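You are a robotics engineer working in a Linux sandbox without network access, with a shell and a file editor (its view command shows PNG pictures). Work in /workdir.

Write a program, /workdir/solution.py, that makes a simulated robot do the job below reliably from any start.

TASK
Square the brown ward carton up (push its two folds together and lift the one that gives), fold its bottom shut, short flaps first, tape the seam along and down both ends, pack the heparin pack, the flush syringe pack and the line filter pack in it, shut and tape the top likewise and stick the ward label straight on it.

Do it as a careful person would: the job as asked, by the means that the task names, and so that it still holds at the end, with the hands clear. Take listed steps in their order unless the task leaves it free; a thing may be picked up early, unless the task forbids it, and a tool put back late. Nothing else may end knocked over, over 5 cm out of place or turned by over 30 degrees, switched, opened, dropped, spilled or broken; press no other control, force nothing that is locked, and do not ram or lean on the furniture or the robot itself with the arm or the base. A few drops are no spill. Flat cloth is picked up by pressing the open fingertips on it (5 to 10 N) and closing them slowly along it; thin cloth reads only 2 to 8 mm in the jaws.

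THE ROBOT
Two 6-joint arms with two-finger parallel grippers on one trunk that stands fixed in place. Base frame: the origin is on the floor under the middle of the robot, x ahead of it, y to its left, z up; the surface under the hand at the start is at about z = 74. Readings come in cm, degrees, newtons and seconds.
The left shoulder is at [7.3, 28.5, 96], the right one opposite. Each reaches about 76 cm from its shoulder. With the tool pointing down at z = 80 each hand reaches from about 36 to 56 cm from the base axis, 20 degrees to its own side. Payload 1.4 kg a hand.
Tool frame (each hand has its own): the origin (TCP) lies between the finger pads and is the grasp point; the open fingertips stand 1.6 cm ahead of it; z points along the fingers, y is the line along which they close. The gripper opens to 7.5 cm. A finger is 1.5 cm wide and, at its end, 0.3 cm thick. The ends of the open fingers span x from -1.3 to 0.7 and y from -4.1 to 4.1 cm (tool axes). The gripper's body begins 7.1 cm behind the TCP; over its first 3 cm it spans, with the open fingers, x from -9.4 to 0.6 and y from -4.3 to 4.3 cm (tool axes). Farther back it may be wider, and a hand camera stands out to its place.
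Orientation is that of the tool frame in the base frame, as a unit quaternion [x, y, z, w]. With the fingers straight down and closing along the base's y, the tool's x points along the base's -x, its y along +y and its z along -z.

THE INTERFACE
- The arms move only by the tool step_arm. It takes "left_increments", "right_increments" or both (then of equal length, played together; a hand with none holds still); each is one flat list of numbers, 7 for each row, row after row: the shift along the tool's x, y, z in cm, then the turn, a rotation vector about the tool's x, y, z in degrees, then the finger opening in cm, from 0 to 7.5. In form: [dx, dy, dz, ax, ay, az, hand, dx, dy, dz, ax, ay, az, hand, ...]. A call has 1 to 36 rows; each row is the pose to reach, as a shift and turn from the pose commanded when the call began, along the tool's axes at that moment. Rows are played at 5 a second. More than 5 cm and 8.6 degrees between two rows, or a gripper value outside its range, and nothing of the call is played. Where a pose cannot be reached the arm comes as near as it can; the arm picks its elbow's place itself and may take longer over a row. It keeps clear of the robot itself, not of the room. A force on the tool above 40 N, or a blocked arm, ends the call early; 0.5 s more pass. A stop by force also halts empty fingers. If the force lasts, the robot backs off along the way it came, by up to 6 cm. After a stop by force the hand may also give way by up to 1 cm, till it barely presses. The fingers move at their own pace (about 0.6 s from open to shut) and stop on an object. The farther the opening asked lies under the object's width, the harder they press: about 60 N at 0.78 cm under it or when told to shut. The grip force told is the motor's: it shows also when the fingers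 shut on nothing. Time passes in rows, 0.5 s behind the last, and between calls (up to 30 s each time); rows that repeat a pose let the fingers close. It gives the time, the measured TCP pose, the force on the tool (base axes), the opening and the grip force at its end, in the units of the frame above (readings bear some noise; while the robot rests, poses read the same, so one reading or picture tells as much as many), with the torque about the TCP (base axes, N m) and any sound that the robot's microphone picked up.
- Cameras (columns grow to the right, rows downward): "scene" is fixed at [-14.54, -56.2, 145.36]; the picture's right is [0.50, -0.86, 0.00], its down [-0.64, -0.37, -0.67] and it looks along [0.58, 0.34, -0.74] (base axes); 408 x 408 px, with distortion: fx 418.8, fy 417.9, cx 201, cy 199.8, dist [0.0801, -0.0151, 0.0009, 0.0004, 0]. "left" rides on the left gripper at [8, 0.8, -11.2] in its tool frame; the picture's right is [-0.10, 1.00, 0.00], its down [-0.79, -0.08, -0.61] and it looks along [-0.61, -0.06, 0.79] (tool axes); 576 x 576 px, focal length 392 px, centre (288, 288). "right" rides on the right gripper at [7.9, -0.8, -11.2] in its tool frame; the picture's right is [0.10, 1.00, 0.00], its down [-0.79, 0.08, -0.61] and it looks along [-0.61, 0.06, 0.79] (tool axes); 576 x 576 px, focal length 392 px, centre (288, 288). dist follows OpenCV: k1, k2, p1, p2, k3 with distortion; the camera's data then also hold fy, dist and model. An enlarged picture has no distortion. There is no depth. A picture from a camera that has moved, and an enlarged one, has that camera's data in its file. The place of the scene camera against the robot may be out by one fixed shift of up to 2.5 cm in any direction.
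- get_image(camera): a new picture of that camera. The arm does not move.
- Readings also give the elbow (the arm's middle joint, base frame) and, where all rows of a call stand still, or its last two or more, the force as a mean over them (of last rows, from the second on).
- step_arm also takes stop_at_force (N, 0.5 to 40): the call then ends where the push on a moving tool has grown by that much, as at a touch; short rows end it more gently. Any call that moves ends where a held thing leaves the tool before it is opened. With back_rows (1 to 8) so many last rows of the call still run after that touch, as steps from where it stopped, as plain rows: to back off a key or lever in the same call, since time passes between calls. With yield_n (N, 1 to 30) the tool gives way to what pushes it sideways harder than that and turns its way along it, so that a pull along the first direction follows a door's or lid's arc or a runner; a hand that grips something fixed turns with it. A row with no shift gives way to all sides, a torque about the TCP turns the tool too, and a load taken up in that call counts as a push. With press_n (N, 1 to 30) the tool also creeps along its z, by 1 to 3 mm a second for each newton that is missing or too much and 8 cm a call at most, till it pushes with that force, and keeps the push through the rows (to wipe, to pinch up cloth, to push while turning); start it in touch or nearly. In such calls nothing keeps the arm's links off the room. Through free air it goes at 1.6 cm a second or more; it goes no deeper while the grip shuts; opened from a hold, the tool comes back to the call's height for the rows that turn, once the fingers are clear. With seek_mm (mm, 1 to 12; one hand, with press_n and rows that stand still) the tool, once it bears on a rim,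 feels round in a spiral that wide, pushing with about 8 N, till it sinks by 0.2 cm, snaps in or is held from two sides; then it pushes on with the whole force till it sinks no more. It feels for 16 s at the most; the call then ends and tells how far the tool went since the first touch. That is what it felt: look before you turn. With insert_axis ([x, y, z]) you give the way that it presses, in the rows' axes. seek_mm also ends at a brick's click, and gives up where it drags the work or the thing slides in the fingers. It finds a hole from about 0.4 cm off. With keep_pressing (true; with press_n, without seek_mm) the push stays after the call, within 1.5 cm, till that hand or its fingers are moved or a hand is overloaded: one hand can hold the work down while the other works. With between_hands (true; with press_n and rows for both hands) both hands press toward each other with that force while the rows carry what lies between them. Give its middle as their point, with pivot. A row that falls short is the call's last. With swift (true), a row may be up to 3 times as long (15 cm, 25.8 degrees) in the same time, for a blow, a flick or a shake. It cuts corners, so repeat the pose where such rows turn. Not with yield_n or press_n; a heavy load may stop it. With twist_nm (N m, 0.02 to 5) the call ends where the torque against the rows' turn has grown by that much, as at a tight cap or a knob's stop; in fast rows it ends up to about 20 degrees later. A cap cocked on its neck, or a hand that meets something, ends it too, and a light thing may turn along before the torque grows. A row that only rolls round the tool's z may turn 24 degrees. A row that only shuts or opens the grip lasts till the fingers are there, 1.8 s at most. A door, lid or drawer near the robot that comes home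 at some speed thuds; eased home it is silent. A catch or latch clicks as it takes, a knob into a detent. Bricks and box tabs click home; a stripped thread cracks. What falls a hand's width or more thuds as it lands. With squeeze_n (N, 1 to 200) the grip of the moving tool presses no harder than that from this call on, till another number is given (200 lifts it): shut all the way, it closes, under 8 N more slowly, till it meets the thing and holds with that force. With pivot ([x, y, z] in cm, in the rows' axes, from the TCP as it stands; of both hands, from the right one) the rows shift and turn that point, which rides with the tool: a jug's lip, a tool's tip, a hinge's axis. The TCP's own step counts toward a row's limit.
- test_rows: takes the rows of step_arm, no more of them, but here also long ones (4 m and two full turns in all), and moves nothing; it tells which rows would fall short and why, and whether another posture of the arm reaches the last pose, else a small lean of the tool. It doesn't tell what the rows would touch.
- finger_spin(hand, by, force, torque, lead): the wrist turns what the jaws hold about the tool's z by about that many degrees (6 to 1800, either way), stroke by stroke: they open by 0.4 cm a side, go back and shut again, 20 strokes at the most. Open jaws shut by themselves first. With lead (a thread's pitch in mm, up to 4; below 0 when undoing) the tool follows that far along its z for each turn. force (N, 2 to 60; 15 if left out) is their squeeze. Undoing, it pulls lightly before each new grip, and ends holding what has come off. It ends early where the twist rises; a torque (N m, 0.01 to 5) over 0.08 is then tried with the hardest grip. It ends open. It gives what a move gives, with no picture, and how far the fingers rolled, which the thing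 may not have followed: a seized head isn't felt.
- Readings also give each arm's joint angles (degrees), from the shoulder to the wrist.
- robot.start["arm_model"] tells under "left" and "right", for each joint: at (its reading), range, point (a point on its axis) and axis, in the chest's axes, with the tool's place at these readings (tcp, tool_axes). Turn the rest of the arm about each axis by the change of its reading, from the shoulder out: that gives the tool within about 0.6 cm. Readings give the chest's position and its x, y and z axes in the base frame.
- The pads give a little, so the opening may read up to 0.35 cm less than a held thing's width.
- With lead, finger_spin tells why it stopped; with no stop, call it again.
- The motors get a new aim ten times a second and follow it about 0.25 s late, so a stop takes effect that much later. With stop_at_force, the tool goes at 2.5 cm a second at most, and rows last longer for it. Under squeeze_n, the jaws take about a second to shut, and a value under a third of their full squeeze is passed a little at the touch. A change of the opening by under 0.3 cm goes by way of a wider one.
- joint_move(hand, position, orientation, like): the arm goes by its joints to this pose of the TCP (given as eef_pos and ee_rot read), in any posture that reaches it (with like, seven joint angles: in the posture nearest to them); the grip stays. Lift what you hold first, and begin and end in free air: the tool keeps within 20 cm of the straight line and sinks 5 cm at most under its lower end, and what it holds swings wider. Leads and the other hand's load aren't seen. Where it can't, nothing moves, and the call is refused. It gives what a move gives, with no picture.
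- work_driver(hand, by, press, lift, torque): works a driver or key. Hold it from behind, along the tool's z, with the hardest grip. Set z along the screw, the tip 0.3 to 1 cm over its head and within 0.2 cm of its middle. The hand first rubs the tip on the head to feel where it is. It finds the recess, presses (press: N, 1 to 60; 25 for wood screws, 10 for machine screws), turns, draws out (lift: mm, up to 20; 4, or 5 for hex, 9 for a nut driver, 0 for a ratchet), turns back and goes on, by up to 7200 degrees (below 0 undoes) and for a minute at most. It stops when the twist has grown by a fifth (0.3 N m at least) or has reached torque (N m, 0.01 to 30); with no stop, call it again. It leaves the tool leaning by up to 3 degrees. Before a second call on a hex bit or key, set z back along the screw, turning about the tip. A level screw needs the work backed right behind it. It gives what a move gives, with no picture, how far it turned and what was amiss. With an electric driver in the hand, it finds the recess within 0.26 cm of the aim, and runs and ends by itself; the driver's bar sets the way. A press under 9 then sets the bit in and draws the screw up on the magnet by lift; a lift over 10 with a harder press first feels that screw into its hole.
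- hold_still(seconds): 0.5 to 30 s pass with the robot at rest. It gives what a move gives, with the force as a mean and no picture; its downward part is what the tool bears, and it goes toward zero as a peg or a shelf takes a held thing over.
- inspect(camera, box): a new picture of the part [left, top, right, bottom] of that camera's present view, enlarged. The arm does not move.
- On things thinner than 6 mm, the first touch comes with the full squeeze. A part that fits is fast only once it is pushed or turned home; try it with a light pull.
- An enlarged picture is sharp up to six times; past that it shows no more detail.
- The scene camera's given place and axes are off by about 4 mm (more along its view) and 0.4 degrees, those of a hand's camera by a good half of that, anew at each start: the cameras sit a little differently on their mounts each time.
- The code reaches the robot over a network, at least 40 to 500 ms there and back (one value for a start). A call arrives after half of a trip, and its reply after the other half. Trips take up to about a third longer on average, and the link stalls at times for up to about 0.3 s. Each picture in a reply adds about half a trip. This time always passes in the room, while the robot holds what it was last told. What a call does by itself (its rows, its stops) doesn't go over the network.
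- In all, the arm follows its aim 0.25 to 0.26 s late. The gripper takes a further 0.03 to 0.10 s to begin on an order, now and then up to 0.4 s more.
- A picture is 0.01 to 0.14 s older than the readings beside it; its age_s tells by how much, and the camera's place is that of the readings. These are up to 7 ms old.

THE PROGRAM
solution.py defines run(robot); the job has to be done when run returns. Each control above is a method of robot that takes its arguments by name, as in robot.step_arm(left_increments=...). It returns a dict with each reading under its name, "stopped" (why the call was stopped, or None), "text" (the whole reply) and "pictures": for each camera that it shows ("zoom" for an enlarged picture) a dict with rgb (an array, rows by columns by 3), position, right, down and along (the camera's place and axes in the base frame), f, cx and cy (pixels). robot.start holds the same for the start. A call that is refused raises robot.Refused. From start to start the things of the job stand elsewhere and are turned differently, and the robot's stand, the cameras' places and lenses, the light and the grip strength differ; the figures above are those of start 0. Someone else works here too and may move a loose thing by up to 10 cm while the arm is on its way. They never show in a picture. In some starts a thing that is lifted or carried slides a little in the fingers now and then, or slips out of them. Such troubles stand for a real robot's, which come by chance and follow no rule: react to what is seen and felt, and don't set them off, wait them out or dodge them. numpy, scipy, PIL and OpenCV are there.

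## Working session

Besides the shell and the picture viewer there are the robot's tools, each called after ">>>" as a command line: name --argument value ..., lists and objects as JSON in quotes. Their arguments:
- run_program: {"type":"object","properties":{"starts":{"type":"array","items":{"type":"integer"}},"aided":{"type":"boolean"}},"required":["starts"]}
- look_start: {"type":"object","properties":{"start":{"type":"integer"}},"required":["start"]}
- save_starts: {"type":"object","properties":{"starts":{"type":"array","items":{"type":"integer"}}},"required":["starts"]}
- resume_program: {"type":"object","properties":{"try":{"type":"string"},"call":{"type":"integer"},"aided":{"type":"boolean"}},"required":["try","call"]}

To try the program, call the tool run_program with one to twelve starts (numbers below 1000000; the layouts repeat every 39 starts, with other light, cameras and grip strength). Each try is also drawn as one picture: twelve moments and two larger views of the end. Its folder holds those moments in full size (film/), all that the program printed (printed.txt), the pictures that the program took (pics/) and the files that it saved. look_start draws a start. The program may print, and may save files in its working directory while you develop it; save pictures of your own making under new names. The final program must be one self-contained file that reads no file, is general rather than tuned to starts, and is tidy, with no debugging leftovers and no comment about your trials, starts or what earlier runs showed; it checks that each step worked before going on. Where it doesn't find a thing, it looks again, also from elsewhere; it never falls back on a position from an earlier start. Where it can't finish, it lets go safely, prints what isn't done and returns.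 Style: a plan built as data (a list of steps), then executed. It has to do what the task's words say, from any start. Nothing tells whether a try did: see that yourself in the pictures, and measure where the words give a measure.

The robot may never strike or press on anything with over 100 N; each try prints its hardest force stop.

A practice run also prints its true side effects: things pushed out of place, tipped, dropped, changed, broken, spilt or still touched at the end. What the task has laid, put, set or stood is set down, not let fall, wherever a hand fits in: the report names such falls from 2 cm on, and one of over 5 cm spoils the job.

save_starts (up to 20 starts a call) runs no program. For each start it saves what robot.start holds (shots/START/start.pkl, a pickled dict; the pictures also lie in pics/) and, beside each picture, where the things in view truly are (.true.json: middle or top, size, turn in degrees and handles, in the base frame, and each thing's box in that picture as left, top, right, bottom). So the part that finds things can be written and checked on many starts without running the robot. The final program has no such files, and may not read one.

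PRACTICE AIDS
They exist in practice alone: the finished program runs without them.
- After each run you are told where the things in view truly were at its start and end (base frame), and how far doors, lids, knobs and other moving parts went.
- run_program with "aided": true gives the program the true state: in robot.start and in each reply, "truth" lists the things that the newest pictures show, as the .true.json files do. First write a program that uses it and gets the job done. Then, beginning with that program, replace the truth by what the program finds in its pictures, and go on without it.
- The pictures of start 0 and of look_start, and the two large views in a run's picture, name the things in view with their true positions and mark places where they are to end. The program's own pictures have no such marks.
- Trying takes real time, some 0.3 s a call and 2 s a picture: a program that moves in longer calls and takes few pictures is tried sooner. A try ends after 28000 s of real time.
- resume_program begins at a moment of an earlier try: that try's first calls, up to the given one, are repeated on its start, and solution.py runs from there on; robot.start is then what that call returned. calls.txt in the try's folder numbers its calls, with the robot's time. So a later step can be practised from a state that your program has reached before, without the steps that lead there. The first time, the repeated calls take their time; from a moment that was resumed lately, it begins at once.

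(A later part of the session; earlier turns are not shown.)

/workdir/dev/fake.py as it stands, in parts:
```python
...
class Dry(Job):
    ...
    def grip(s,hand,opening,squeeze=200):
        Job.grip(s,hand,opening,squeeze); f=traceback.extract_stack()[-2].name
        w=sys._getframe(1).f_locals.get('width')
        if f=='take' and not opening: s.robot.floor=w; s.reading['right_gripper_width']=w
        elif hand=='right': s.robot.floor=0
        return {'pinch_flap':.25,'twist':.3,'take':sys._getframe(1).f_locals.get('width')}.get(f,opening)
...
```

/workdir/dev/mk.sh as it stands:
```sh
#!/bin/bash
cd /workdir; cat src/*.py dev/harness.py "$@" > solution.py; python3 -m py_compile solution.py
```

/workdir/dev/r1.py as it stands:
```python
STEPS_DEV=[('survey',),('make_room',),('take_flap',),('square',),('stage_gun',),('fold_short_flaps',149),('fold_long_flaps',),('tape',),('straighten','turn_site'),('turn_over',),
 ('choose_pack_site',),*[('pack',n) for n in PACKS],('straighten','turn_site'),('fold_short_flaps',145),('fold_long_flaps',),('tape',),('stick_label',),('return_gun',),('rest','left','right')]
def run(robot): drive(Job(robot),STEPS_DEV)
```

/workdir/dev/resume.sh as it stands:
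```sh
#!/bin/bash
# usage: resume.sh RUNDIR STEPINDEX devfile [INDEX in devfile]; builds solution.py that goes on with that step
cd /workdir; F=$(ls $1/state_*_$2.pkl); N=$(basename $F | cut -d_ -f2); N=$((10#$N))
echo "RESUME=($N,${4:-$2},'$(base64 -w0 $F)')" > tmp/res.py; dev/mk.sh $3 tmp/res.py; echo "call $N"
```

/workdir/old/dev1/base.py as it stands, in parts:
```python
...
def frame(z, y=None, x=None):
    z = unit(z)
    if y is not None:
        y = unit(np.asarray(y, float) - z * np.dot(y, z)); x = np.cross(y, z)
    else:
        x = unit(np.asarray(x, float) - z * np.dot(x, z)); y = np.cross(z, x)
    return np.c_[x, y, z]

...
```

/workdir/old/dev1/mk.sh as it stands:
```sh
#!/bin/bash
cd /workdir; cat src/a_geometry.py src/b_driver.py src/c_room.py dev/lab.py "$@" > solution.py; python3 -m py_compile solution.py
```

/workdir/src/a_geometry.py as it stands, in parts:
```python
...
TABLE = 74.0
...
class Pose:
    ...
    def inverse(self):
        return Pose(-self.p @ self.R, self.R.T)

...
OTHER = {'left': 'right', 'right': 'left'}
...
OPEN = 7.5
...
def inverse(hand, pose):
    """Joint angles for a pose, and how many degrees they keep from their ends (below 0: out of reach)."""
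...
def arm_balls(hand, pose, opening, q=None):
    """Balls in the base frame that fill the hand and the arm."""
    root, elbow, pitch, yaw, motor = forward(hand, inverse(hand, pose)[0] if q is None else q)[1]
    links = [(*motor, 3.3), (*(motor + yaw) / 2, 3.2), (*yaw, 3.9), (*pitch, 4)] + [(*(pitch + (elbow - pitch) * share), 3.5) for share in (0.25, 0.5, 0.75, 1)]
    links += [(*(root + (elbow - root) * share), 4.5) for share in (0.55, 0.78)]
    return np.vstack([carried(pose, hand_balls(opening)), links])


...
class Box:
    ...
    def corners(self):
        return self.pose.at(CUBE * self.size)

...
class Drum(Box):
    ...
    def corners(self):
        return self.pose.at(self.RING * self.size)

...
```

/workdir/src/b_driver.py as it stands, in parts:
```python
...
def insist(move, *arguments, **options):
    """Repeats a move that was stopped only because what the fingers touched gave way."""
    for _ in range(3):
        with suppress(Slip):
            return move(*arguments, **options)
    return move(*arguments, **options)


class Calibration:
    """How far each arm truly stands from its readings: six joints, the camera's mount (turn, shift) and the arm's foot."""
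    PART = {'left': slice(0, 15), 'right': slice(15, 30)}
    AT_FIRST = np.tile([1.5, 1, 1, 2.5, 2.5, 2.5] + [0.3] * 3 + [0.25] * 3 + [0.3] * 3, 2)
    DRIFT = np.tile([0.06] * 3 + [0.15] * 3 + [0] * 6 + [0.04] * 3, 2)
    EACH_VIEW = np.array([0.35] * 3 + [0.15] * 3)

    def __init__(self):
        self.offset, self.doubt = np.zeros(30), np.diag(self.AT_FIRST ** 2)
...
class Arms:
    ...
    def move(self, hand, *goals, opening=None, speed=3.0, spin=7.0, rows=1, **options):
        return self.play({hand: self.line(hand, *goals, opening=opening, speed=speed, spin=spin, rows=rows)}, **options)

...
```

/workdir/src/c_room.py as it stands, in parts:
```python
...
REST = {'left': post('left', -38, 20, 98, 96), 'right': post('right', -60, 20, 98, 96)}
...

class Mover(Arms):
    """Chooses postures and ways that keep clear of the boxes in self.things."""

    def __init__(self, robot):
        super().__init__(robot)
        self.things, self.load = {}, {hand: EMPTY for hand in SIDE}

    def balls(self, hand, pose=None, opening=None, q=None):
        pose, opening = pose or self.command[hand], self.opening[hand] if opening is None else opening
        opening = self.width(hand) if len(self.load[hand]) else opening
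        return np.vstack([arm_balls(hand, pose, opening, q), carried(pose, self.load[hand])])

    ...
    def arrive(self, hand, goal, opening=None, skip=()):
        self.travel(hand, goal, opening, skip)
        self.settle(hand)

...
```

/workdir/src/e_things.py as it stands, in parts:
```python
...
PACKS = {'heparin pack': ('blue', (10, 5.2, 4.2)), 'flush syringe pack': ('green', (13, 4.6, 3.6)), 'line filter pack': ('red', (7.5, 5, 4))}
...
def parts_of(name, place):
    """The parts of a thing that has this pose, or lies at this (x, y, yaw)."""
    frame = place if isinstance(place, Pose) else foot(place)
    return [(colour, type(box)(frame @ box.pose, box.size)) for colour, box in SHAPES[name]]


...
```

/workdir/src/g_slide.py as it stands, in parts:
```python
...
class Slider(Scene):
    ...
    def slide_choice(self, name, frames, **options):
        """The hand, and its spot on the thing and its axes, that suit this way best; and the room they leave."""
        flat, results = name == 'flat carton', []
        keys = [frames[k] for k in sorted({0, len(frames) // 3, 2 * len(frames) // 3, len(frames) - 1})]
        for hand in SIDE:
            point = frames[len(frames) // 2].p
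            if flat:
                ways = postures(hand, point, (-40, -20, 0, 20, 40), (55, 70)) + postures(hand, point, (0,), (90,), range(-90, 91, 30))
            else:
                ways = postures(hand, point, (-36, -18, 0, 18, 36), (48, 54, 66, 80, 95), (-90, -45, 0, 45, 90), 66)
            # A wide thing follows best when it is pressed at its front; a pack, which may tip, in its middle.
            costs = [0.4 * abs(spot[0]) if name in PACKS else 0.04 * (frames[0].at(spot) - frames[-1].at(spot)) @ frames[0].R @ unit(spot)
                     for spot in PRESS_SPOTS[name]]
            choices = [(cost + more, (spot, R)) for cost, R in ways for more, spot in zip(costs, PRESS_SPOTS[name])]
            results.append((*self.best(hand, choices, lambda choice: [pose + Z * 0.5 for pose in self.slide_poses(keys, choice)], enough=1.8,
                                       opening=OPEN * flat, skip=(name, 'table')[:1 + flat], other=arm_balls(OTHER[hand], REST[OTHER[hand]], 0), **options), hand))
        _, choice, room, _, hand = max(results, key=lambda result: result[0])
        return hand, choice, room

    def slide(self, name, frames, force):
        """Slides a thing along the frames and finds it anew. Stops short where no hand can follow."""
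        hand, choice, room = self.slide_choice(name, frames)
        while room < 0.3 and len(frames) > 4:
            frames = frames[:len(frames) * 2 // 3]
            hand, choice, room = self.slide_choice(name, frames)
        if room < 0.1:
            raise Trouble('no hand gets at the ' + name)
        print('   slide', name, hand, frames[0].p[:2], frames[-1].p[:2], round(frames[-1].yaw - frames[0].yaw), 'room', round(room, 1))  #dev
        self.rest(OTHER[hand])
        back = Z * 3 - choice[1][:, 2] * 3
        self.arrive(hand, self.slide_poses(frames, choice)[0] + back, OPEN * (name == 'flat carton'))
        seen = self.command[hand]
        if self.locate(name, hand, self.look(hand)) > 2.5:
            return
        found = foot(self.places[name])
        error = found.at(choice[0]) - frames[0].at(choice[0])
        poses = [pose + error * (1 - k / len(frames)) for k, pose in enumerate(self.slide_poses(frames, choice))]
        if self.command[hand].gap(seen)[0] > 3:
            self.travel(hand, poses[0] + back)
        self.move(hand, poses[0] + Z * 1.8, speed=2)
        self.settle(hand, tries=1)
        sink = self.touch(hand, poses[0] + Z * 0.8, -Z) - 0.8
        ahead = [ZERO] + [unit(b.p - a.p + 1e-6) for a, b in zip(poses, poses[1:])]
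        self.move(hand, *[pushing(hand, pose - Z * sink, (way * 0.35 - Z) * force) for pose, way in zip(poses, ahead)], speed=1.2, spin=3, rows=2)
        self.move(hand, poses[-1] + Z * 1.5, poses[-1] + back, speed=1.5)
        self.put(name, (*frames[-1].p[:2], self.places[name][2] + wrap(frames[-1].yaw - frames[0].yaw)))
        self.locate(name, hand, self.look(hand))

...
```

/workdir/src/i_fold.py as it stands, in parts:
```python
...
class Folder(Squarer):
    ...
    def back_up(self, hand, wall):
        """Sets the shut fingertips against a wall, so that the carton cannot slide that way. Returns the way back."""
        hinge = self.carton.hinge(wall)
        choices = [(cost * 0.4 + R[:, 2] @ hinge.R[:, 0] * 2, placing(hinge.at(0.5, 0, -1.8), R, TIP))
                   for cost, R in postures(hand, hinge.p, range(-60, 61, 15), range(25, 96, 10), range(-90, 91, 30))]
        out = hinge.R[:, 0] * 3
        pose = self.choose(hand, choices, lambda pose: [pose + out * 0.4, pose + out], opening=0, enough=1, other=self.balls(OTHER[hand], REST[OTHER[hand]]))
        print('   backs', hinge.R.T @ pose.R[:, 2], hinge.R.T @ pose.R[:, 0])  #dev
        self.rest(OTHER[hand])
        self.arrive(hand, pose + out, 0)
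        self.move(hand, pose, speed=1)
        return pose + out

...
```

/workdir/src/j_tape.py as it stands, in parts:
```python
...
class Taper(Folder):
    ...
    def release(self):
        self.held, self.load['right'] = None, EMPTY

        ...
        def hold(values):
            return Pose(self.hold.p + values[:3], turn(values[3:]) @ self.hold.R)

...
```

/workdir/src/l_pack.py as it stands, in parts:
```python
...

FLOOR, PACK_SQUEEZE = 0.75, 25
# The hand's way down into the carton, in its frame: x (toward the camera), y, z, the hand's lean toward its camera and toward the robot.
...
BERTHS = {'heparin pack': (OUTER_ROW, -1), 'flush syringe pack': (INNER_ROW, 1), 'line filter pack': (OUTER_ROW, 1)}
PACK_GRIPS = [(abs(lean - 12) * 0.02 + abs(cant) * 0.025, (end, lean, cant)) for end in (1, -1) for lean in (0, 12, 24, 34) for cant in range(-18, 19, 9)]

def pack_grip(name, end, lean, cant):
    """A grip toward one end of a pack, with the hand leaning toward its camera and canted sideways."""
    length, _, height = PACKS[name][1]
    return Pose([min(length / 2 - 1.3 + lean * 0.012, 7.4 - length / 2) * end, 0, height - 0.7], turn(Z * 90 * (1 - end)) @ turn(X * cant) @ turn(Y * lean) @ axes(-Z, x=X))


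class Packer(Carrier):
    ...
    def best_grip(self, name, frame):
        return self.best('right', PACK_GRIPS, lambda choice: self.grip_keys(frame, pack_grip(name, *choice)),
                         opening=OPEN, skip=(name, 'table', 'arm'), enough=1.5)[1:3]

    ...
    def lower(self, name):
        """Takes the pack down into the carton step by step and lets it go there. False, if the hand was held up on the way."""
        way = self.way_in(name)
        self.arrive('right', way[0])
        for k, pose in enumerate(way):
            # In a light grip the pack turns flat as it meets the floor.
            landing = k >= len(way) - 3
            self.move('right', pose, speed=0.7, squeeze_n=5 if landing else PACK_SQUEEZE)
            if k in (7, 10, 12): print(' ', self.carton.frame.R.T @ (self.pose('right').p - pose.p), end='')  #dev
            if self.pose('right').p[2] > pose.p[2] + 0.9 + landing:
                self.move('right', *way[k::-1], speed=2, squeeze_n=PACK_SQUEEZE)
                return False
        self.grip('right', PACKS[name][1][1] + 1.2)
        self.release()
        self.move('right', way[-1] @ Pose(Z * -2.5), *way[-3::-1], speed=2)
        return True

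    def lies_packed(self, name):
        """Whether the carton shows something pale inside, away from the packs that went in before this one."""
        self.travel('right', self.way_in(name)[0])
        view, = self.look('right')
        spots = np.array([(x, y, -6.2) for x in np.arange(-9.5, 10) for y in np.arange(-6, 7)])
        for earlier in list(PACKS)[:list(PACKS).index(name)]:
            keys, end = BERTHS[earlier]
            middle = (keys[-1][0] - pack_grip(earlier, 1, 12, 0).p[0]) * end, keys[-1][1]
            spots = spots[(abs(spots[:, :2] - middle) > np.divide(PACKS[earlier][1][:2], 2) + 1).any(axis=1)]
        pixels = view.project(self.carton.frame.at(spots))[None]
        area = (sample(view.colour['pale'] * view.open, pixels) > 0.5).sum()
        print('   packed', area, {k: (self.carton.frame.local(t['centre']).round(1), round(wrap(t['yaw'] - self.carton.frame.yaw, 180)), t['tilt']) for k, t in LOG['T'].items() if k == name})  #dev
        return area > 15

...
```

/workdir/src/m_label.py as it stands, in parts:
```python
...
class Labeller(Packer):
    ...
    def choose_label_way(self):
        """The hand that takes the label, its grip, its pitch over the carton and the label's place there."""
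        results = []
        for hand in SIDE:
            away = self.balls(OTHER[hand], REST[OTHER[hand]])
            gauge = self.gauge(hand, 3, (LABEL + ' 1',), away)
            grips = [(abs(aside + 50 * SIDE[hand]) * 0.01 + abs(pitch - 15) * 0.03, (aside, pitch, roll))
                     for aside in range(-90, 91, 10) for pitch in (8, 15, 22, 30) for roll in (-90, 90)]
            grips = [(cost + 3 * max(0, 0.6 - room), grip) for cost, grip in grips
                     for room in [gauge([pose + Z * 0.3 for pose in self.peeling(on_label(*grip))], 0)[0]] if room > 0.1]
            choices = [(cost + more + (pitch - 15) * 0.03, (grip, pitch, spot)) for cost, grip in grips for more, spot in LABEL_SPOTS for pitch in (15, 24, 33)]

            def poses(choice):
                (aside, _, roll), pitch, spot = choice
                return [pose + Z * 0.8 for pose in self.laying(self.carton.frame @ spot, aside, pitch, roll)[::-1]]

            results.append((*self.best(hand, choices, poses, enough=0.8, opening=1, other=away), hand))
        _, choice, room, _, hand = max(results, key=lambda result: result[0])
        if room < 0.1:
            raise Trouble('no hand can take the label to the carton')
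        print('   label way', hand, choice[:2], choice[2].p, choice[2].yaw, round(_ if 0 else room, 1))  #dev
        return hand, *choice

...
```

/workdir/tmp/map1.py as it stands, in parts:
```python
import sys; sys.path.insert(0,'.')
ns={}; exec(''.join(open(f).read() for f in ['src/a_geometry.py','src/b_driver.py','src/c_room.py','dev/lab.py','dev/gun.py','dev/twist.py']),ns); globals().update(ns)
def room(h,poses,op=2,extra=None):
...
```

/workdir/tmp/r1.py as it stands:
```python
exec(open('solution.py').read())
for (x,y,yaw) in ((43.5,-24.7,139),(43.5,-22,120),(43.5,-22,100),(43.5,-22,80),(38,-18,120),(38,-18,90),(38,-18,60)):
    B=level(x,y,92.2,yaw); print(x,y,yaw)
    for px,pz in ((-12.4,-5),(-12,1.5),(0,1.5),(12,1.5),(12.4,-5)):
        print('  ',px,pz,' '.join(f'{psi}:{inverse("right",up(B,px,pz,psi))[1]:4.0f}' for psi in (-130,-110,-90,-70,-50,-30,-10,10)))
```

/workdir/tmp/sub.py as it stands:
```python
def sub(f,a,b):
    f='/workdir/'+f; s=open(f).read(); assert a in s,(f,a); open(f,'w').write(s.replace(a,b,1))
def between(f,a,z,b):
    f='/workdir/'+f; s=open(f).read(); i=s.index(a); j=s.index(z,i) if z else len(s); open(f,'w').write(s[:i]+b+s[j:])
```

```bash
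cd /workdir; dev/resume.sh runs/074_start22 12 dev/r1.py 10
```

```text
call 276
```

>>> resume_program --try "074_start22" --call 276 --aided true

```text
start 22: the program ran to its end; ended at 804 s after 87 calls; force stops 0; side effects: wc flush is still touched; picture: runs/087_start22/film.png
truly, at the start (base frame, cm): brown ward carton middle [51.3, -27.7, 74.2], turned -133.0 degrees; heparin pack middle [60.4, -4.8, 76.1], turned -135.0 degrees; brown ward carton inside top [47.9, -24.5, 81.8], turned -133.0 degrees; flush syringe pack middle [67.6, -9.9, 75.8], turned -116.0 degrees; line filter pack middle [73.7, -28.7, 76.0], turned 63.0 degrees; ward label middle [79.2, -13.8, 81.5], turned -128.0 degrees; brown ward carton back bottom flap middle [34.4, -32.4, 75.1], turned to 0.0 degrees (shut 90.0, open 0.0); brown ward carton back wall middle [41.1, -38.7, 75.1], turned to 178.0 degrees (shut 90.0, open 0.0); brown ward carton front bottom flap middle [44.6, -21.5, 74.2], turned to 0.0 degrees (shut 90.0, open 0.0); brown ward carton left bottom flap middle [47.3, -19.2, 74.8], turned to 0.0 degrees (shut 90.0, open 0.0); red tape gun middle [26.2, -54.9, 76.9], turned -41.0 degrees; brown ward carton back top flap middle [47.7, -44.9, 75.1], turned to 0.0 degrees (shut 90.0, open 0.0); brown ward carton left wall middle [53.7, -25.2, 74.8], turned to 2.0 degrees (shut 90.0, open 0.0); brown ward carton front top flap middle [58.0, -34.0, 74.2], turned to 0.0 degrees (shut 90.0, open 0.0); brown ward carton left top flap middle [60.1, -31.1, 74.8], turned to 0.0 degrees (shut 90.0, open 0.0)
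truly, at the end (base frame, cm): brown ward carton middle [46.8, -26.2, 79.5], turned -84.0 degrees; heparin pack middle [42.3, -22.9, 76.8], turned -81.0 degrees; brown ward carton inside top [39.2, -27.1, 74.8], turned -84.0 degrees; flush syringe pack middle [37.1, -29.3, 76.6], turned 95.0 degrees; line filter pack middle [73.7, -28.7, 76.0], turned 63.0 degrees; ward label middle [79.2, -13.8, 81.5], turned -128.0 degrees; brown ward carton back bottom flap middle [35.4, -28.1, 74.2], turned to 90.0 degrees (shut 90.0, open 0.0); brown ward carton back wall middle [31.6, -28.6, 79.5], turned to 92.6 degrees (shut 90.0, open 0.0); brown ward carton right bottom flap middle [39.9, -34.7, 74.6], turned to 89.9 degrees (shut 90.0, open 0.0); brown ward carton front bottom flap middle [43.0, -26.6, 74.2], turned to 90.2 degrees (shut 90.0, open 0.0); brown ward carton right wall middle [40.5, -38.5, 79.5], turned to 87.4 degrees (shut 90.0, open 0.0); brown ward carton left bottom flap middle [38.6, -20.1, 74.6], turned to 89.9 degrees (shut 90.0, open 0.0); brown ward carton back top flap middle [31.7, -28.6, 88.6], turned to 0.9 degrees (shut 90.0, open 0.0); brown ward carton right top flap middle [40.5, -38.4, 88.2], turned to 0.9 degrees (shut 90.0, open 0.0); brown ward carton left wall middle [38.0, -16.3, 79.5], turned to 87.4 degrees (shut 90.0, open 0.0); brown ward carton front top flap middle [46.8, -26.2, 88.6], turned to 0.9 degrees (shut 90.0, open 0.0)
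truly, parts that move: brown ward carton back bottom flap turns from 90 (shut) to 0 (open) degrees: 0 at the start, 0 to 90.1 on the way, 90 at the end; brown ward carton back wall turns from 90 (shut) to 0 (open) degrees: 178 at the start, 92.6 to 178 on the way, 92.6 at the end; brown ward carton front bottom flap turns from 90 (shut) to 0 (open) degrees: 0 at the start, 0 to 90.2 on the way, 90.2 at the end; brown ward carton left bottom flap turns from 90 (shut) to 0 (open) degrees: 0 at the start, 0 to 89.9 on the way, 89.9 at the end; brown ward carton back top flap turns from 90 (shut) to 0 (open) degrees: 0 at the start, 0 to 0.9 on the way, 0.9 at the end; brown ward carton left wall turns from 90 (shut) to 0 (open) degrees: 2 at the start, 2 to 87.4 on the way, 87.4 at the end; brown ward carton front top flap turns from 90 (shut) to 0 (open) degrees: 0 at the start, 0 to 0.9 on the way, 0.9 at the end; brown ward carton left top flap turns from 90 (shut) to 0 (open) degrees: 0 at the start, -0.8 to 0 on the way, -0.8 at the end
   pack site [ 40.  -28.5  96. ] 1.4
== 10 choose_pack_site #276 0s 
   clamp left [-0.84  0.   -0.54] [ 0.54 -0.   -0.84]
   clamp right [ 0.7  -0.31 -0.64] [-0.19  0.79 -0.59]
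#281 carried l[38.9, -16.5, 79.5] r[40.5, -38.8, 79.5] b[32.1, -28.6, 79.5] [47.4, -26.8, 79.5] -86.0 90 bbf=90 fbf=90 lbf=90 ltf=-1 lw=87 rbf=93 rtf=1 rw=87
   carton [ 39.6 -27.9  94.2   3.   -0.1  -1.8   1.1   2.1] 214 0.96 ('miss', array([-0.1, -0.2,  0.1]), 'bbf=90 fbf=90 lbf=90 lw=87 rbf=93 rw=87')
   slide heparin pack right [60.53 -5.35] [60.53 -2.35] 0 room 1.9
   touch 0.2 -0.09   touch 0.6 -0.06   grip heparin pack [60.78 -2.26 46.25] -1 24 18 1.5
   take heparin pack 0.69
   carton [ 39.5 -28.1  94.1   3.8  -0.9  -0.3   1.1   3.7] 114 0.66 ('miss', array([-0.2, -0.5,  0. ]), 'bbf=90 fbf=90 lbf=90 lw=87 rw=87')
  [0.19 0.3  0.15]  [-0.06  0.33  0.13]  [0.05 0.33 0.3 ]   packed 58 {'heparin pack': (array([ 4.6, -4. , -8. ]), 3, 0)}
== 11 pack #329 137s 
   grip flush syringe pack [ 68.35 -10.17  63.46] -1 34 18 1.0
   take flush syringe pack 0.54
   carton [ 39.  -28.   95.2   2.9  -1.6   5.2   1.1   3.1] 125 0.85 ('miss', array([-0.2, -0.6, -1.2]), 'bbf=90 fbf=90 lw=87 rbf=93 rw=87')
  [0.14 0.05 0.2 ]  [0.26 0.11 0.16]TROUBLE 363 pack stopped in row 3 (right hand): the held thing left the tool; the commanded pose is now the measured one ['pack:2120', 'lower:2084', 'move:411', 'play:376']
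```

```bash
cd /workdir; cat > tmp/e1.py <<'E'
from sub import *
f='src/l_pack.py'
sub(f,"""            self.move('right', pose, speed=0.7, squeeze_n=5 if landing else PACK_SQUEEZE)
""","""            with suppress(*[Slip] * landing):
                self.move('right', pose, speed=0.7, squeeze_n=5 if landing else PACK_SQUEEZE)
""")
sub(f,"""opening=OPEN, skip=(name, 'table', 'arm'), enough=1.5)[1:3]""","""opening=OPEN, skip=(name, 'table'), other=resting('left'), apart=3, enough=1.5)[1:3]""")
sub('src/c_room.py',"""

class Mover""","""

def resting(hand):
    return arm_balls(hand, REST[hand], OPEN)


class Mover""")
sub('src/m_label.py',"self.balls(OTHER[hand], REST[OTHER[hand]])","resting(OTHER[hand])")
sub('src/m_label.py',"round(_ if 0 else room, 1)","round(room, 1)")
sub('src/i_fold.py',"other=self.balls(OTHER[hand], REST[OTHER[hand]])","other=resting(OTHER[hand])")
sub('src/g_slide.py',"other=arm_balls(OTHER[hand], REST[OTHER[hand]], 0)","other=resting(OTHER[hand])")
E
PYTHONPATH=tmp python3 tmp/e1.py; dev/resume.sh runs/074_start22 12 dev/r1.py 10
```

```text
call 276
```

>>> resume_program --try "074_start22" --call 276 --aided true

```text
start 22: the program ran to its end; ended at 805 s after 88 calls; force stops 1, the hardest at 47 N; side effects: wc flush is still touched; flush syringe pack was let fall 3 cm into its place; picture: runs/088_start22/film.png
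truly, at the start (base frame, cm): brown ward carton middle [51.3, -27.7, 74.2], turned -133.0 degrees; heparin pack middle [60.4, -4.8, 76.1], turned -135.0 degrees; brown ward carton inside top [47.9, -24.5, 81.8], turned -133.0 degrees; flush syringe pack middle [67.6, -9.9, 75.8], turned -116.0 degrees; line filter pack middle [73.7, -28.7, 76.0], turned 63.0 degrees; ward label middle [79.2, -13.8, 81.5], turned -128.0 degrees; brown ward carton back bottom flap middle [34.4, -32.4, 75.1], turned to 0.0 degrees (shut 90.0, open 0.0); brown ward carton back wall middle [41.1, -38.7, 75.1], turned to 178.0 degrees (shut 90.0, open 0.0); brown ward carton front bottom flap middle [44.6, -21.5, 74.2], turned to 0.0 degrees (shut 90.0, open 0.0); brown ward carton left bottom flap middle [47.3, -19.2, 74.8], turned to 0.0 degrees (shut 90.0, open 0.0); red tape gun middle [26.2, -54.9, 76.9], turned -41.0 degrees; brown ward carton back top flap middle [47.7, -44.9, 75.1], turned to 0.0 degrees (shut 90.0, open 0.0); brown ward carton left wall middle [53.7, -25.2, 74.8], turned to 2.0 degrees (shut 90.0, open 0.0); brown ward carton front top flap middle [58.0, -34.0, 74.2], turned to 0.0 degrees (shut 90.0, open 0.0); brown ward carton left top flap middle [60.1, -31.1, 74.8], turned to 0.0 degrees (shut 90.0, open 0.0)
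truly, at the end (base frame, cm): brown ward carton middle [46.9, -26.2, 79.5], turned -84.0 degrees; heparin pack middle [42.4, -22.3, 76.8], turned -82.0 degrees; brown ward carton inside top [39.3, -27.0, 74.8], turned -84.0 degrees; flush syringe pack middle [37.6, -29.3, 76.5], turned 99.0 degrees; line filter pack middle [73.7, -28.7, 76.0], turned 63.0 degrees; ward label middle [79.2, -13.8, 81.5], turned -128.0 degrees; brown ward carton back wall middle [31.8, -28.5, 79.5], turned to 92.6 degrees (shut 90.0, open 0.0); brown ward carton back bottom flap middle [35.6, -28.1, 74.2], turned to 90.0 degrees (shut 90.0, open 0.0); brown ward carton right bottom flap middle [40.0, -34.7, 74.5], turned to 89.8 degrees (shut 90.0, open 0.0); brown ward carton front bottom flap middle [43.2, -26.6, 74.2], turned to 90.1 degrees (shut 90.0, open 0.0); brown ward carton right wall middle [40.6, -38.5, 79.5], turned to 87.4 degrees (shut 90.0, open 0.0); brown ward carton back top flap middle [31.8, -28.5, 88.6], turned to 0.9 degrees (shut 90.0, open 0.0); brown ward carton left bottom flap middle [38.7, -20.0, 74.5], turned to 89.7 degrees (shut 90.0, open 0.0); brown ward carton right top flap middle [40.6, -38.4, 88.2], turned to 0.9 degrees (shut 90.0, open 0.0); brown ward carton front top flap middle [46.9, -26.2, 88.6], turned to 1.0 degrees (shut 90.0, open 0.0); brown ward carton left wall middle [38.1, -16.2, 79.5], turned to 87.4 degrees (shut 90.0, open 0.0)
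truly, parts that move: brown ward carton back bottom flap turns from 90 (shut) to 0 (open) degrees: 0 at the start, 0 to 90.1 on the way, 90 at the end; brown ward carton back wall turns from 90 (shut) to 0 (open) degrees: 178 at the start, 92.6 to 178 on the way, 92.6 at the end; brown ward carton front bottom flap turns from 90 (shut) to 0 (open) degrees: 0 at the start, 0 to 90.2 on the way, 90.1 at the end; brown ward carton left bottom flap turns from 90 (shut) to 0 (open) degrees: 0 at the start, 0 to 89.9 on the way, 89.7 at the end; brown ward carton back top flap turns from 90 (shut) to 0 (open) degrees: 0 at the start, 0 to 0.9 on the way, 0.9 at the end; brown ward carton left wall turns from 90 (shut) to 0 (open) degrees: 2 at the start, 2 to 87.4 on the way, 87.4 at the end; brown ward carton front top flap turns from 90 (shut) to 0 (open) degrees: 0 at the start, 0 to 1 on the way, 1 at the end; brown ward carton left top flap turns from 90 (shut) to 0 (open) degrees: 0 at the start, -0.8 to 0 on the way, -0.8 at the end
   pack site [ 40.  -28.5  96. ] 1.4
== 10 choose_pack_site #276 0s 
   clamp left [-0.84  0.   -0.54] [ 0.54 -0.   -0.84]
   clamp right [ 0.7  -0.31 -0.64] [-0.19  0.79 -0.59]
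#281 carried l[39.0, -16.6, 79.5] r[40.6, -38.9, 79.5] b[32.2, -28.6, 79.5] [47.4, -26.9, 79.5] -86.0 90 bbf=90 fbf=90 lbf=90 ltf=-1 lw=87 rbf=93 rtf=1 rw=87
   carton [ 39.7 -28.   94.1   2.6   0.1  -2.    2.2   2.4] 211 0.94 ('miss', array([-0.1, -0.2,  0. ]), 'bbf=90 fbf=90 lbf=90 lw=87 rbf=93 rw=87')
   slide heparin pack right [60.53 -5.35] [57.53 -5.35] 0 room 2.1
   touch 0.2 -0.09   touch 0.6 -0.04   grip heparin pack [57.72 -5.15 45.8 ] -1 12 18 1.4
   take heparin pack 0.59
   carton [ 39.6 -28.2  94.3   4.6  -1.1  -0.4   2.2   4.2] 127 0.69 ('miss', array([-0.2, -0.4,  0.2]), 'bbf=90 fbf=90 lbf=90 lw=87 rw=87')
  [0.23 0.06 0.12]  [-0.01  0.09  0.1 ]  [0.17 0.14 0.19]   packed 55 {'heparin pack': (array([ 5.4, -4.2, -8. ]), 1, 0)}
== 11 pack #330 168s 
   grip flush syringe pack [ 68.12 -10.23  64.08] -1 34 18 1.3
   take flush syringe pack 0.48
   carton [ 39.2 -28.   95.    3.4  -1.7   4.7   2.2   3.4] 122 0.8 ('miss', array([-0.1, -0.6, -1.1]), 'bbf=90 fbf=90 lw=87 rbf=93 rw=87')
  [0.23 0.09 0.14]  [0.29 0.02 0.15]TROUBLE 364 pack stopped in row 4 (right hand): the force on the tool passed its limit at 47 N (the readings are from after the stop); the commanded pose is now the measured one ['pack:2125', 'lower:2089', 'move:411', 'play:376']
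```

```bash
cd /workdir; cat > tmp/e1.py <<'E'
from sub import *
f='src/l_pack.py'
sub(f,"for lean in (0, 12, 24, 34)","for lean in (4, 12, 20)")
sub(f,"min(length / 2 - 1.3 + lean * 0.012, 7.4 - length / 2)","min(length / 2 - 1.2, 7.3 - length / 2)")
between(f,"        for k, pose in enumerate(way):","    def lies_packed",'''        with suppress(Slip):
            for k, pose in enumerate(way):
                self.move('right', pose, speed=0.7)
                if k in (7, 10, 12): print(' ', self.carton.frame.R.T @ (self.pose('right').p - pose.p), end='')  #dev
                if self.pose('right').p[2] > pose.p[2] + (1.9 if pose is way[-1] else 0.9):
                    self.move('right', *way[k::-1], speed=2)
                    return False
            self.grip('right', PACKS[name][1][1] + 1.2)
        self.release()
        self.move('right', self.command['right'] @ Pose(Z * -2.5), *way[max(0, k - 2)::-1], speed=2)
        return True

''')
E
PYTHONPATH=tmp python3 tmp/e1.py; dev/resume.sh runs/074_start22 12 dev/r1.py 10
```

```text
call 276
```

>>> resume_program --try "074_start22" --call 276 --aided true

```text
start 22: the program ran to its end; ended at 905 s after 145 calls; force stops 1, the hardest at 43 N; side effects: wc filter is still touched; picture: runs/089_start22/film.png
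truly, at the start (base frame, cm): brown ward carton middle [51.3, -27.7, 74.2], turned -133.0 degrees; heparin pack middle [60.4, -4.8, 76.1], turned -135.0 degrees; brown ward carton inside top [47.9, -24.5, 81.8], turned -133.0 degrees; flush syringe pack middle [67.6, -9.9, 75.8], turned -116.0 degrees; line filter pack middle [73.7, -28.7, 76.0], turned 63.0 degrees; ward label middle [79.2, -13.8, 81.5], turned -128.0 degrees; brown ward carton back bottom flap middle [34.4, -32.4, 75.1], turned to 0.0 degrees (shut 90.0, open 0.0); brown ward carton back wall middle [41.1, -38.7, 75.1], turned to 178.0 degrees (shut 90.0, open 0.0); brown ward carton front bottom flap middle [44.6, -21.5, 74.2], turned to 0.0 degrees (shut 90.0, open 0.0); brown ward carton left bottom flap middle [47.3, -19.2, 74.8], turned to 0.0 degrees (shut 90.0, open 0.0); red tape gun middle [26.2, -54.9, 76.9], turned -41.0 degrees; brown ward carton back top flap middle [47.7, -44.9, 75.1], turned to 0.0 degrees (shut 90.0, open 0.0); brown ward carton left wall middle [53.7, -25.2, 74.8], turned to 2.0 degrees (shut 90.0, open 0.0); brown ward carton front top flap middle [58.0, -34.0, 74.2], turned to 0.0 degrees (shut 90.0, open 0.0); brown ward carton left top flap middle [60.1, -31.1, 74.8], turned to 0.0 degrees (shut 90.0, open 0.0)
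truly, at the end (base frame, cm): brown ward carton middle [47.0, -26.9, 79.5], turned -87.0 degrees; heparin pack middle [43.0, -23.4, 76.8], turned -83.0 degrees; brown ward carton inside top [39.4, -27.2, 74.8], turned -87.0 degrees; flush syringe pack middle [37.3, -30.2, 76.5], turned 96.0 degrees; line filter pack middle [43.3, -32.3, 78.8], turned -78.0 degrees; ward label middle [79.2, -13.8, 81.5], turned -128.0 degrees; brown ward carton front bottom flap middle [43.2, -27.0, 74.2], turned to 90.1 degrees (shut 90.0, open 0.0); brown ward carton right bottom flap middle [39.6, -34.9, 74.5], turned to 89.8 degrees (shut 90.0, open 0.0); brown ward carton right wall middle [39.9, -38.7, 79.5], turned to 87.4 degrees (shut 90.0, open 0.0); brown ward carton back bottom flap middle [35.6, -28.1, 74.2], turned to 90.0 degrees (shut 90.0, open 0.0); brown ward carton front top flap middle [47.0, -26.9, 88.6], turned to 0.4 degrees (shut 90.0, open 0.0); brown ward carton back wall middle [31.7, -28.3, 79.5], turned to 92.6 degrees (shut 90.0, open 0.0); brown ward carton right top flap middle [40.0, -38.8, 88.2], turned to -0.3 degrees (shut 90.0, open 0.0); brown ward carton left bottom flap middle [39.2, -20.2, 74.5], turned to 89.8 degrees (shut 90.0, open 0.0); brown ward carton back top flap middle [31.8, -28.3, 88.6], turned to 0.9 degrees (shut 90.0, open 0.0); brown ward carton left wall middle [38.8, -16.4, 79.5], turned to 87.4 degrees (shut 90.0, open 0.0)
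truly, parts that move: brown ward carton back bottom flap turns from 90 (shut) to 0 (open) degrees: 0 at the start, 0 to 90.1 on the way, 90 at the end; brown ward carton back wall turns from 90 (shut) to 0 (open) degrees: 178 at the start, 92.6 to 178 on the way, 92.6 at the end; brown ward carton front bottom flap turns from 90 (shut) to 0 (open) degrees: 0 at the start, 0 to 90.2 on the way, 90.1 at the end; brown ward carton left bottom flap turns from 90 (shut) to 0 (open) degrees: 0 at the start, 0 to 89.9 on the way, 89.8 at the end; brown ward carton back top flap turns from 90 (shut) to 0 (open) degrees: 0 at the start, 0 to 0.9 on the way, 0.9 at the end; brown ward carton left wall turns from 90 (shut) to 0 (open) degrees: 2 at the start, 2 to 87.4 on the way, 87.4 at the end; brown ward carton front top flap turns from 90 (shut) to 0 (open) degrees: 0 at the start, 0 to 0.4 on the way, 0.4 at the end; brown ward carton left top flap turns from 90 (shut) to 0 (open) degrees: 0 at the start, -0.8 to 0 on the way, -0.8 at the end
   pack site [ 40.  -28.5  96. ] 1.4
== 10 choose_pack_site #276 0s 
   clamp left [-0.84  0.   -0.54] [ 0.54 -0.   -0.84]
   clamp right [ 0.7  -0.31 -0.64] [-0.19  0.79 -0.59]
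#281 carried l[38.9, -16.5, 79.5] r[40.5, -38.9, 79.5] b[32.1, -28.5, 79.5] [47.3, -26.8, 79.5] -86.0 90 bbf=90 fbf=90 lbf=90 ltf=-1 lw=87 rbf=93 rtf=1 rw=87
   carton [ 39.5 -27.9  93.9   3.1  -0.4  -1.9   1.2   2.7] 197 0.96 ('miss', array([-0.2, -0.2, -0.1]), 'bbf=90 fbf=90 lbf=90 lw=87 rbf=93 rw=87')
   slide heparin pack right [60.53 -5.35] [60.53 -3.85] 0 room 1.9
   touch 0.2 -0.08   touch 0.6 -0.01   grip heparin pack [60.83 -3.64 46.29] -1 20 18 1.1
   take heparin pack 0.65
   carton [ 39.5 -28.1  93.9   4.   -1.1  -0.2   1.2   4.1] 126 0.71 ('miss', array([-0.2, -0.4, -0.2]), 'bbf=90 fbf=90 lbf=90 lw=87 rw=87')
  [0.05 0.24 0.15]  [-0.04  0.19  0.04]  [0.07 0.17 0.29]   packed 58 {'heparin pack': (array([ 4.8, -4.1, -8. ]), 3, 0)}
== 11 pack #329 100s 
   slide flush syringe pack right [ 68.14 -10.16] [ 63.64 -10.16] 0 room 2.7
   touch 0.2 -0.09   touch 0.6 -0.06   grip flush syringe pack [ 63.83 -10.13  62.83] -1 20 18 1.5
   take flush syringe pack 0.53
   carton [ 39.6 -27.9  93.7   4.4  -2.1   5.3   1.2   2.8] 145 0.83 ('miss', array([-0.3, -0.4, -0.1]), 'bbf=90 fbf=90 lw=87 rbf=93 rw=87')
  [0.13 0.03 0.08]  [0.2  0.05 0.1 ]  [ 0.17 -0.04  0.1 ]   packed 52 {'flush syringe pack': (array([-2.2,  2.4, -8.3]), 2, 0)}
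== 12 pack #379 82s 
   slide line filter pack right [ 74.79 -29.57] [ 67.29 -29.57] 0 room 2.0
   touch 0.2 0.18   touch 0.6 0.28   touch 1.0 0.35   grip line filter pack [ 66.72 -29.57  63.62] -1 12 18 1.4
   take line filter pack 0.7
   carton [ 39.  -27.9  93.    3.8  -2.    6.9   1.6  -1.2] 164 0.73 ('miss', array([-0.3, -0.4,  0.2]), 'bbf=90 fbf=90 lw=87 rbf=90 rw=87')
  [-0.02  0.19  0.22]  [0.07 0.15 0.13]TROUBLE 421 pack stopped in row 3 (right hand): the force on the tool passed its limit at 43 N (the readings are from after the stop); the commanded pose is now the measured one ['pack:2123', 'lower:2087', 'move:411', 'play:376']
```

```bash
cd /workdir; cat > tmp/e1.py <<'E'
from sub import *
f='src/l_pack.py'
sub(f,"""        self.arrive('right', way[0])
        with""","""        way[-1] += Z * (TABLE + FLOOR - parts_of(name, way[-1] @ self.hold.inverse())[0][1].corners()[:, 2].min())
        self.arrive('right', way[0])
        with""")
sub(f,"(1.9 if pose is way[-1] else 0.9)","0.9")
sub(f,"FLOOR, PACK_SQUEEZE = 0.75, 25","FLOOR, PACK_SQUEEZE = 0.9, 25")
E
PYTHONPATH=tmp python3 tmp/e1.py; dev/resume.sh runs/074_start22 12 dev/r1.py 10
```

```text
call 276
```

>>> resume_program --try "074_start22" --call 276 --aided true

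```text
start 22: the program ran to its end; ended at 1191 s after 277 calls; force stops 0; side effects: none; picture: runs/090_start22/film.png
truly, at the start (base frame, cm): brown ward carton middle [51.3, -27.7, 74.2], turned -133.0 degrees; heparin pack middle [60.4, -4.8, 76.1], turned -135.0 degrees; brown ward carton inside top [47.9, -24.5, 81.8], turned -133.0 degrees; flush syringe pack middle [67.6, -9.9, 75.8], turned -116.0 degrees; line filter pack middle [73.7, -28.7, 76.0], turned 63.0 degrees; ward label middle [79.2, -13.8, 81.5], turned -128.0 degrees; brown ward carton back bottom flap middle [34.4, -32.4, 75.1], turned to 0.0 degrees (shut 90.0, open 0.0); brown ward carton back wall middle [41.1, -38.7, 75.1], turned to 178.0 degrees (shut 90.0, open 0.0); brown ward carton front bottom flap middle [44.6, -21.5, 74.2], turned to 0.0 degrees (shut 90.0, open 0.0); brown ward carton left bottom flap middle [47.3, -19.2, 74.8], turned to 0.0 degrees (shut 90.0, open 0.0); red tape gun middle [26.2, -54.9, 76.9], turned -41.0 degrees; brown ward carton back top flap middle [47.7, -44.9, 75.1], turned to 0.0 degrees (shut 90.0, open 0.0); brown ward carton left wall middle [53.7, -25.2, 74.8], turned to 2.0 degrees (shut 90.0, open 0.0); brown ward carton front top flap middle [58.0, -34.0, 74.2], turned to 0.0 degrees (shut 90.0, open 0.0); brown ward carton left top flap middle [60.1, -31.1, 74.8], turned to 0.0 degrees (shut 90.0, open 0.0)
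truly, at the end (base frame, cm): brown ward carton middle [50.0, -19.0, 79.5], turned -72.0 degrees; heparin pack middle [44.5, -15.9, 76.8], turned -70.0 degrees; line filter pack middle [47.7, -24.6, 76.7], turned -70.0 degrees; ward label middle [79.2, -13.8, 81.5], turned -128.0 degrees; brown ward carton back top flap middle [35.7, -24.4, 88.6], turned to 0.2 degrees (shut 90.0, open 0.0); brown ward carton left top flap middle [40.0, -12.8, 87.8], turned to 27.6 degrees (shut 90.0, open 0.0); brown ward carton back wall middle [35.6, -24.5, 79.5], turned to 92.6 degrees (shut 90.0, open 0.0); brown ward carton right top flap middle [45.0, -28.8, 84.3], turned to 91.2 degrees (shut 90.0, open 0.0); brown ward carton left wall middle [39.3, -11.1, 79.5], turned to 87.4 degrees (shut 90.0, open 0.0); brown ward carton front top flap middle [50.1, -19.0, 88.6], turned to -0.3 degrees (shut 90.0, open 0.0); brown ward carton back bottom flap middle [39.3, -23.3, 74.2], turned to 89.9 degrees (shut 90.0, open 0.0); brown ward carton right wall middle [46.3, -32.4, 79.5], turned to 87.4 degrees (shut 90.0, open 0.0); brown ward carton right bottom flap middle [45.0, -28.8, 74.6], turned to 89.7 degrees (shut 90.0, open 0.0); red tape gun middle [31.2, -48.8, 76.9], turned 9.0 degrees
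truly, parts that move: brown ward carton back bottom flap turns from 90 (shut) to 0 (open) degrees: 0 at the start, 0 to 90.1 on the way, 89.9 at the end; brown ward carton back wall turns from 90 (shut) to 0 (open) degrees: 178 at the start, 92.6 to 178 on the way, 92.6 at the end; brown ward carton front bottom flap turns from 90 (shut) to 0 (open) degrees: 0 at the start, 0 to 90.2 on the way, 90 at the end; brown ward carton left bottom flap turns from 90 (shut) to 0 (open) degrees: 0 at the start, 0 to 89.9 on the way, 89.7 at the end; brown ward carton back top flap turns from 90 (shut) to 0 (open) degrees: 0 at the start, 0 to 0.9 on the way, 0.2 at the end; brown ward carton left wall turns from 90 (shut) to 0 (open) degrees: 2 at the start, 2 to 87.4 on the way, 87.4 at the end; brown ward carton front top flap turns from 90 (shut) to 0 (open) degrees: 0 at the start, -0.3 to 0.4 on the way, -0.3 at the end; brown ward carton left top flap turns from 90 (shut) to 0 (open) degrees: 0 at the start, -0.8 to 51.5 on the way, 27.6 at the end
 ('miss', array([-0.2, -0.1,  0.1]), 'bbf=90 ltf=28 lw=87 rbf=90 rtf=28 rw=87')
   backs [-0.9  -0.08 -0.42] [ 0.42  0.04 -0.91]
   crease (np.float64(-2.0), 10, 8) (np.float64(1.165976853547564), 'carton inner flap')
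#500 astride [-4.9  -2.14 -2.44] l[40.4, -11.5, 79.5] r[46.2, -33.1, 79.5] b[36.0, -24.6, 79.5] [50.7, -20.0, 79.5] -75.0 90 bbf=90 ltf=28 lw=87 rbf=90 rtf=115 rw=87
#503 creased far 2.06 4.6 16.3 l[40.4, -12.1, 79.5] r[46.5, -33.6, 79.5] b[36.2, -25.3, 79.5] [50.8, -20.4, 79.5] -74.0 90 bbf=90 ltf=28 lw=87 rbf=90 rtf=117 rw=87
   carton [ 43.3 -23.3 107.2   2.2  27.3  -0.7  61.1  -0. ] 239 1.0 ('miss', array([-0.2, -0.1,  0.7]), 'bbf=90 ltf=28 lw=87 rbf=90 rtf=91 rw=87')
   crease (np.float64(-2.0), 10, 8) (np.float64(1.0960372749332932), 'carton inner flap')
#515 astride [-4.58 -1.91 -2.81] l[40.4, -12.5, 79.5] r[46.7, -33.9, 79.5] b[36.3, -25.7, 79.5] [50.8, -20.7, 79.5] -74.0 90 bbf=90 ltf=28 lw=87 rbf=90 rtf=118 rw=87
#518 creased far 2.32 2.88 16.5 l[40.1, -12.2, 79.5] r[46.6, -33.6, 79.5] b[36.1, -25.4, 79.5] [50.6, -20.3, 79.5] -73.0 90 bbf=90 ltf=28 lw=87 rbf=90 rtf=138 rw=87
   carton [ 43.1 -22.7 107.9   2.2  26.8  -0.6  61.9  -0.3] 244 1.0 ('miss', array([-0.1, -0. ,  0.8]), 'bbf=90 ltf=28 lw=87 rbf=90 rtf=90 rw=87')
   crease (np.float64(-2.0), 10, 8) (np.float64(1.1031802635985015), 'carton inner flap')
#530 astride [-4.7  -2.01 -2.97] l[39.9, -12.0, 79.5] r[46.5, -33.4, 79.5] b[36.0, -25.3, 79.5] [50.5, -20.2, 79.5] -73.0 90 bbf=90 ltf=28 lw=87 rbf=90 rtf=119 rw=87
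#533 creased far 2.43 2.84 17.0 l[39.6, -11.5, 79.5] r[46.4, -32.9, 79.5] b[35.8, -24.8, 79.5] [50.2, -19.6, 79.5] -72.0 90 bbf=90 ltf=28 lw=87 rbf=90 rtf=138 rw=87
   carton [ 42.8 -22.2 108.3   2.4  26.5  -0.8  61.8  -0.5] 245 1.0 ('miss', array([-0.2, -0. ,  0.7]), 'bbf=90 ltf=28 lw=87 rbf=90 rtf=91 rw=87')
   crease (np.float64(-2.0), 10, 8) (np.float64(1.0905253785072564), 'carton inner flap')
#544 astride [-4.69 -2.06 -2.96] l[39.6, -11.5, 79.5] r[46.4, -32.9, 79.5] b[35.8, -24.8, 79.5] [50.2, -19.6, 79.5] -72.0 90 bbf=90 ltf=28 lw=87 rbf=90 rtf=119 rw=87
#547 creased far 2.42 2.86 16.3 l[39.3, -11.1, 79.5] r[46.3, -32.4, 79.5] b[35.6, -24.5, 79.5] [50.0, -19.0, 79.5] -72.0 90 bbf=90 ltf=28 lw=87 rbf=90 rtf=138 rw=87
   carton [ 42.6 -21.8 109.1   2.3  26.2  -0.6  61.8  -0.5] 241 0.98 ('miss', array([-0.2, -0.1,  0.9]), 'bbf=90 ltf=28 lw=87 rbf=90 rtf=91 rw=87')
TROUBLE 553 fold_short_flaps the far flap does not fold ['fold_short_flaps:1658', 'work_flap:1653']
```

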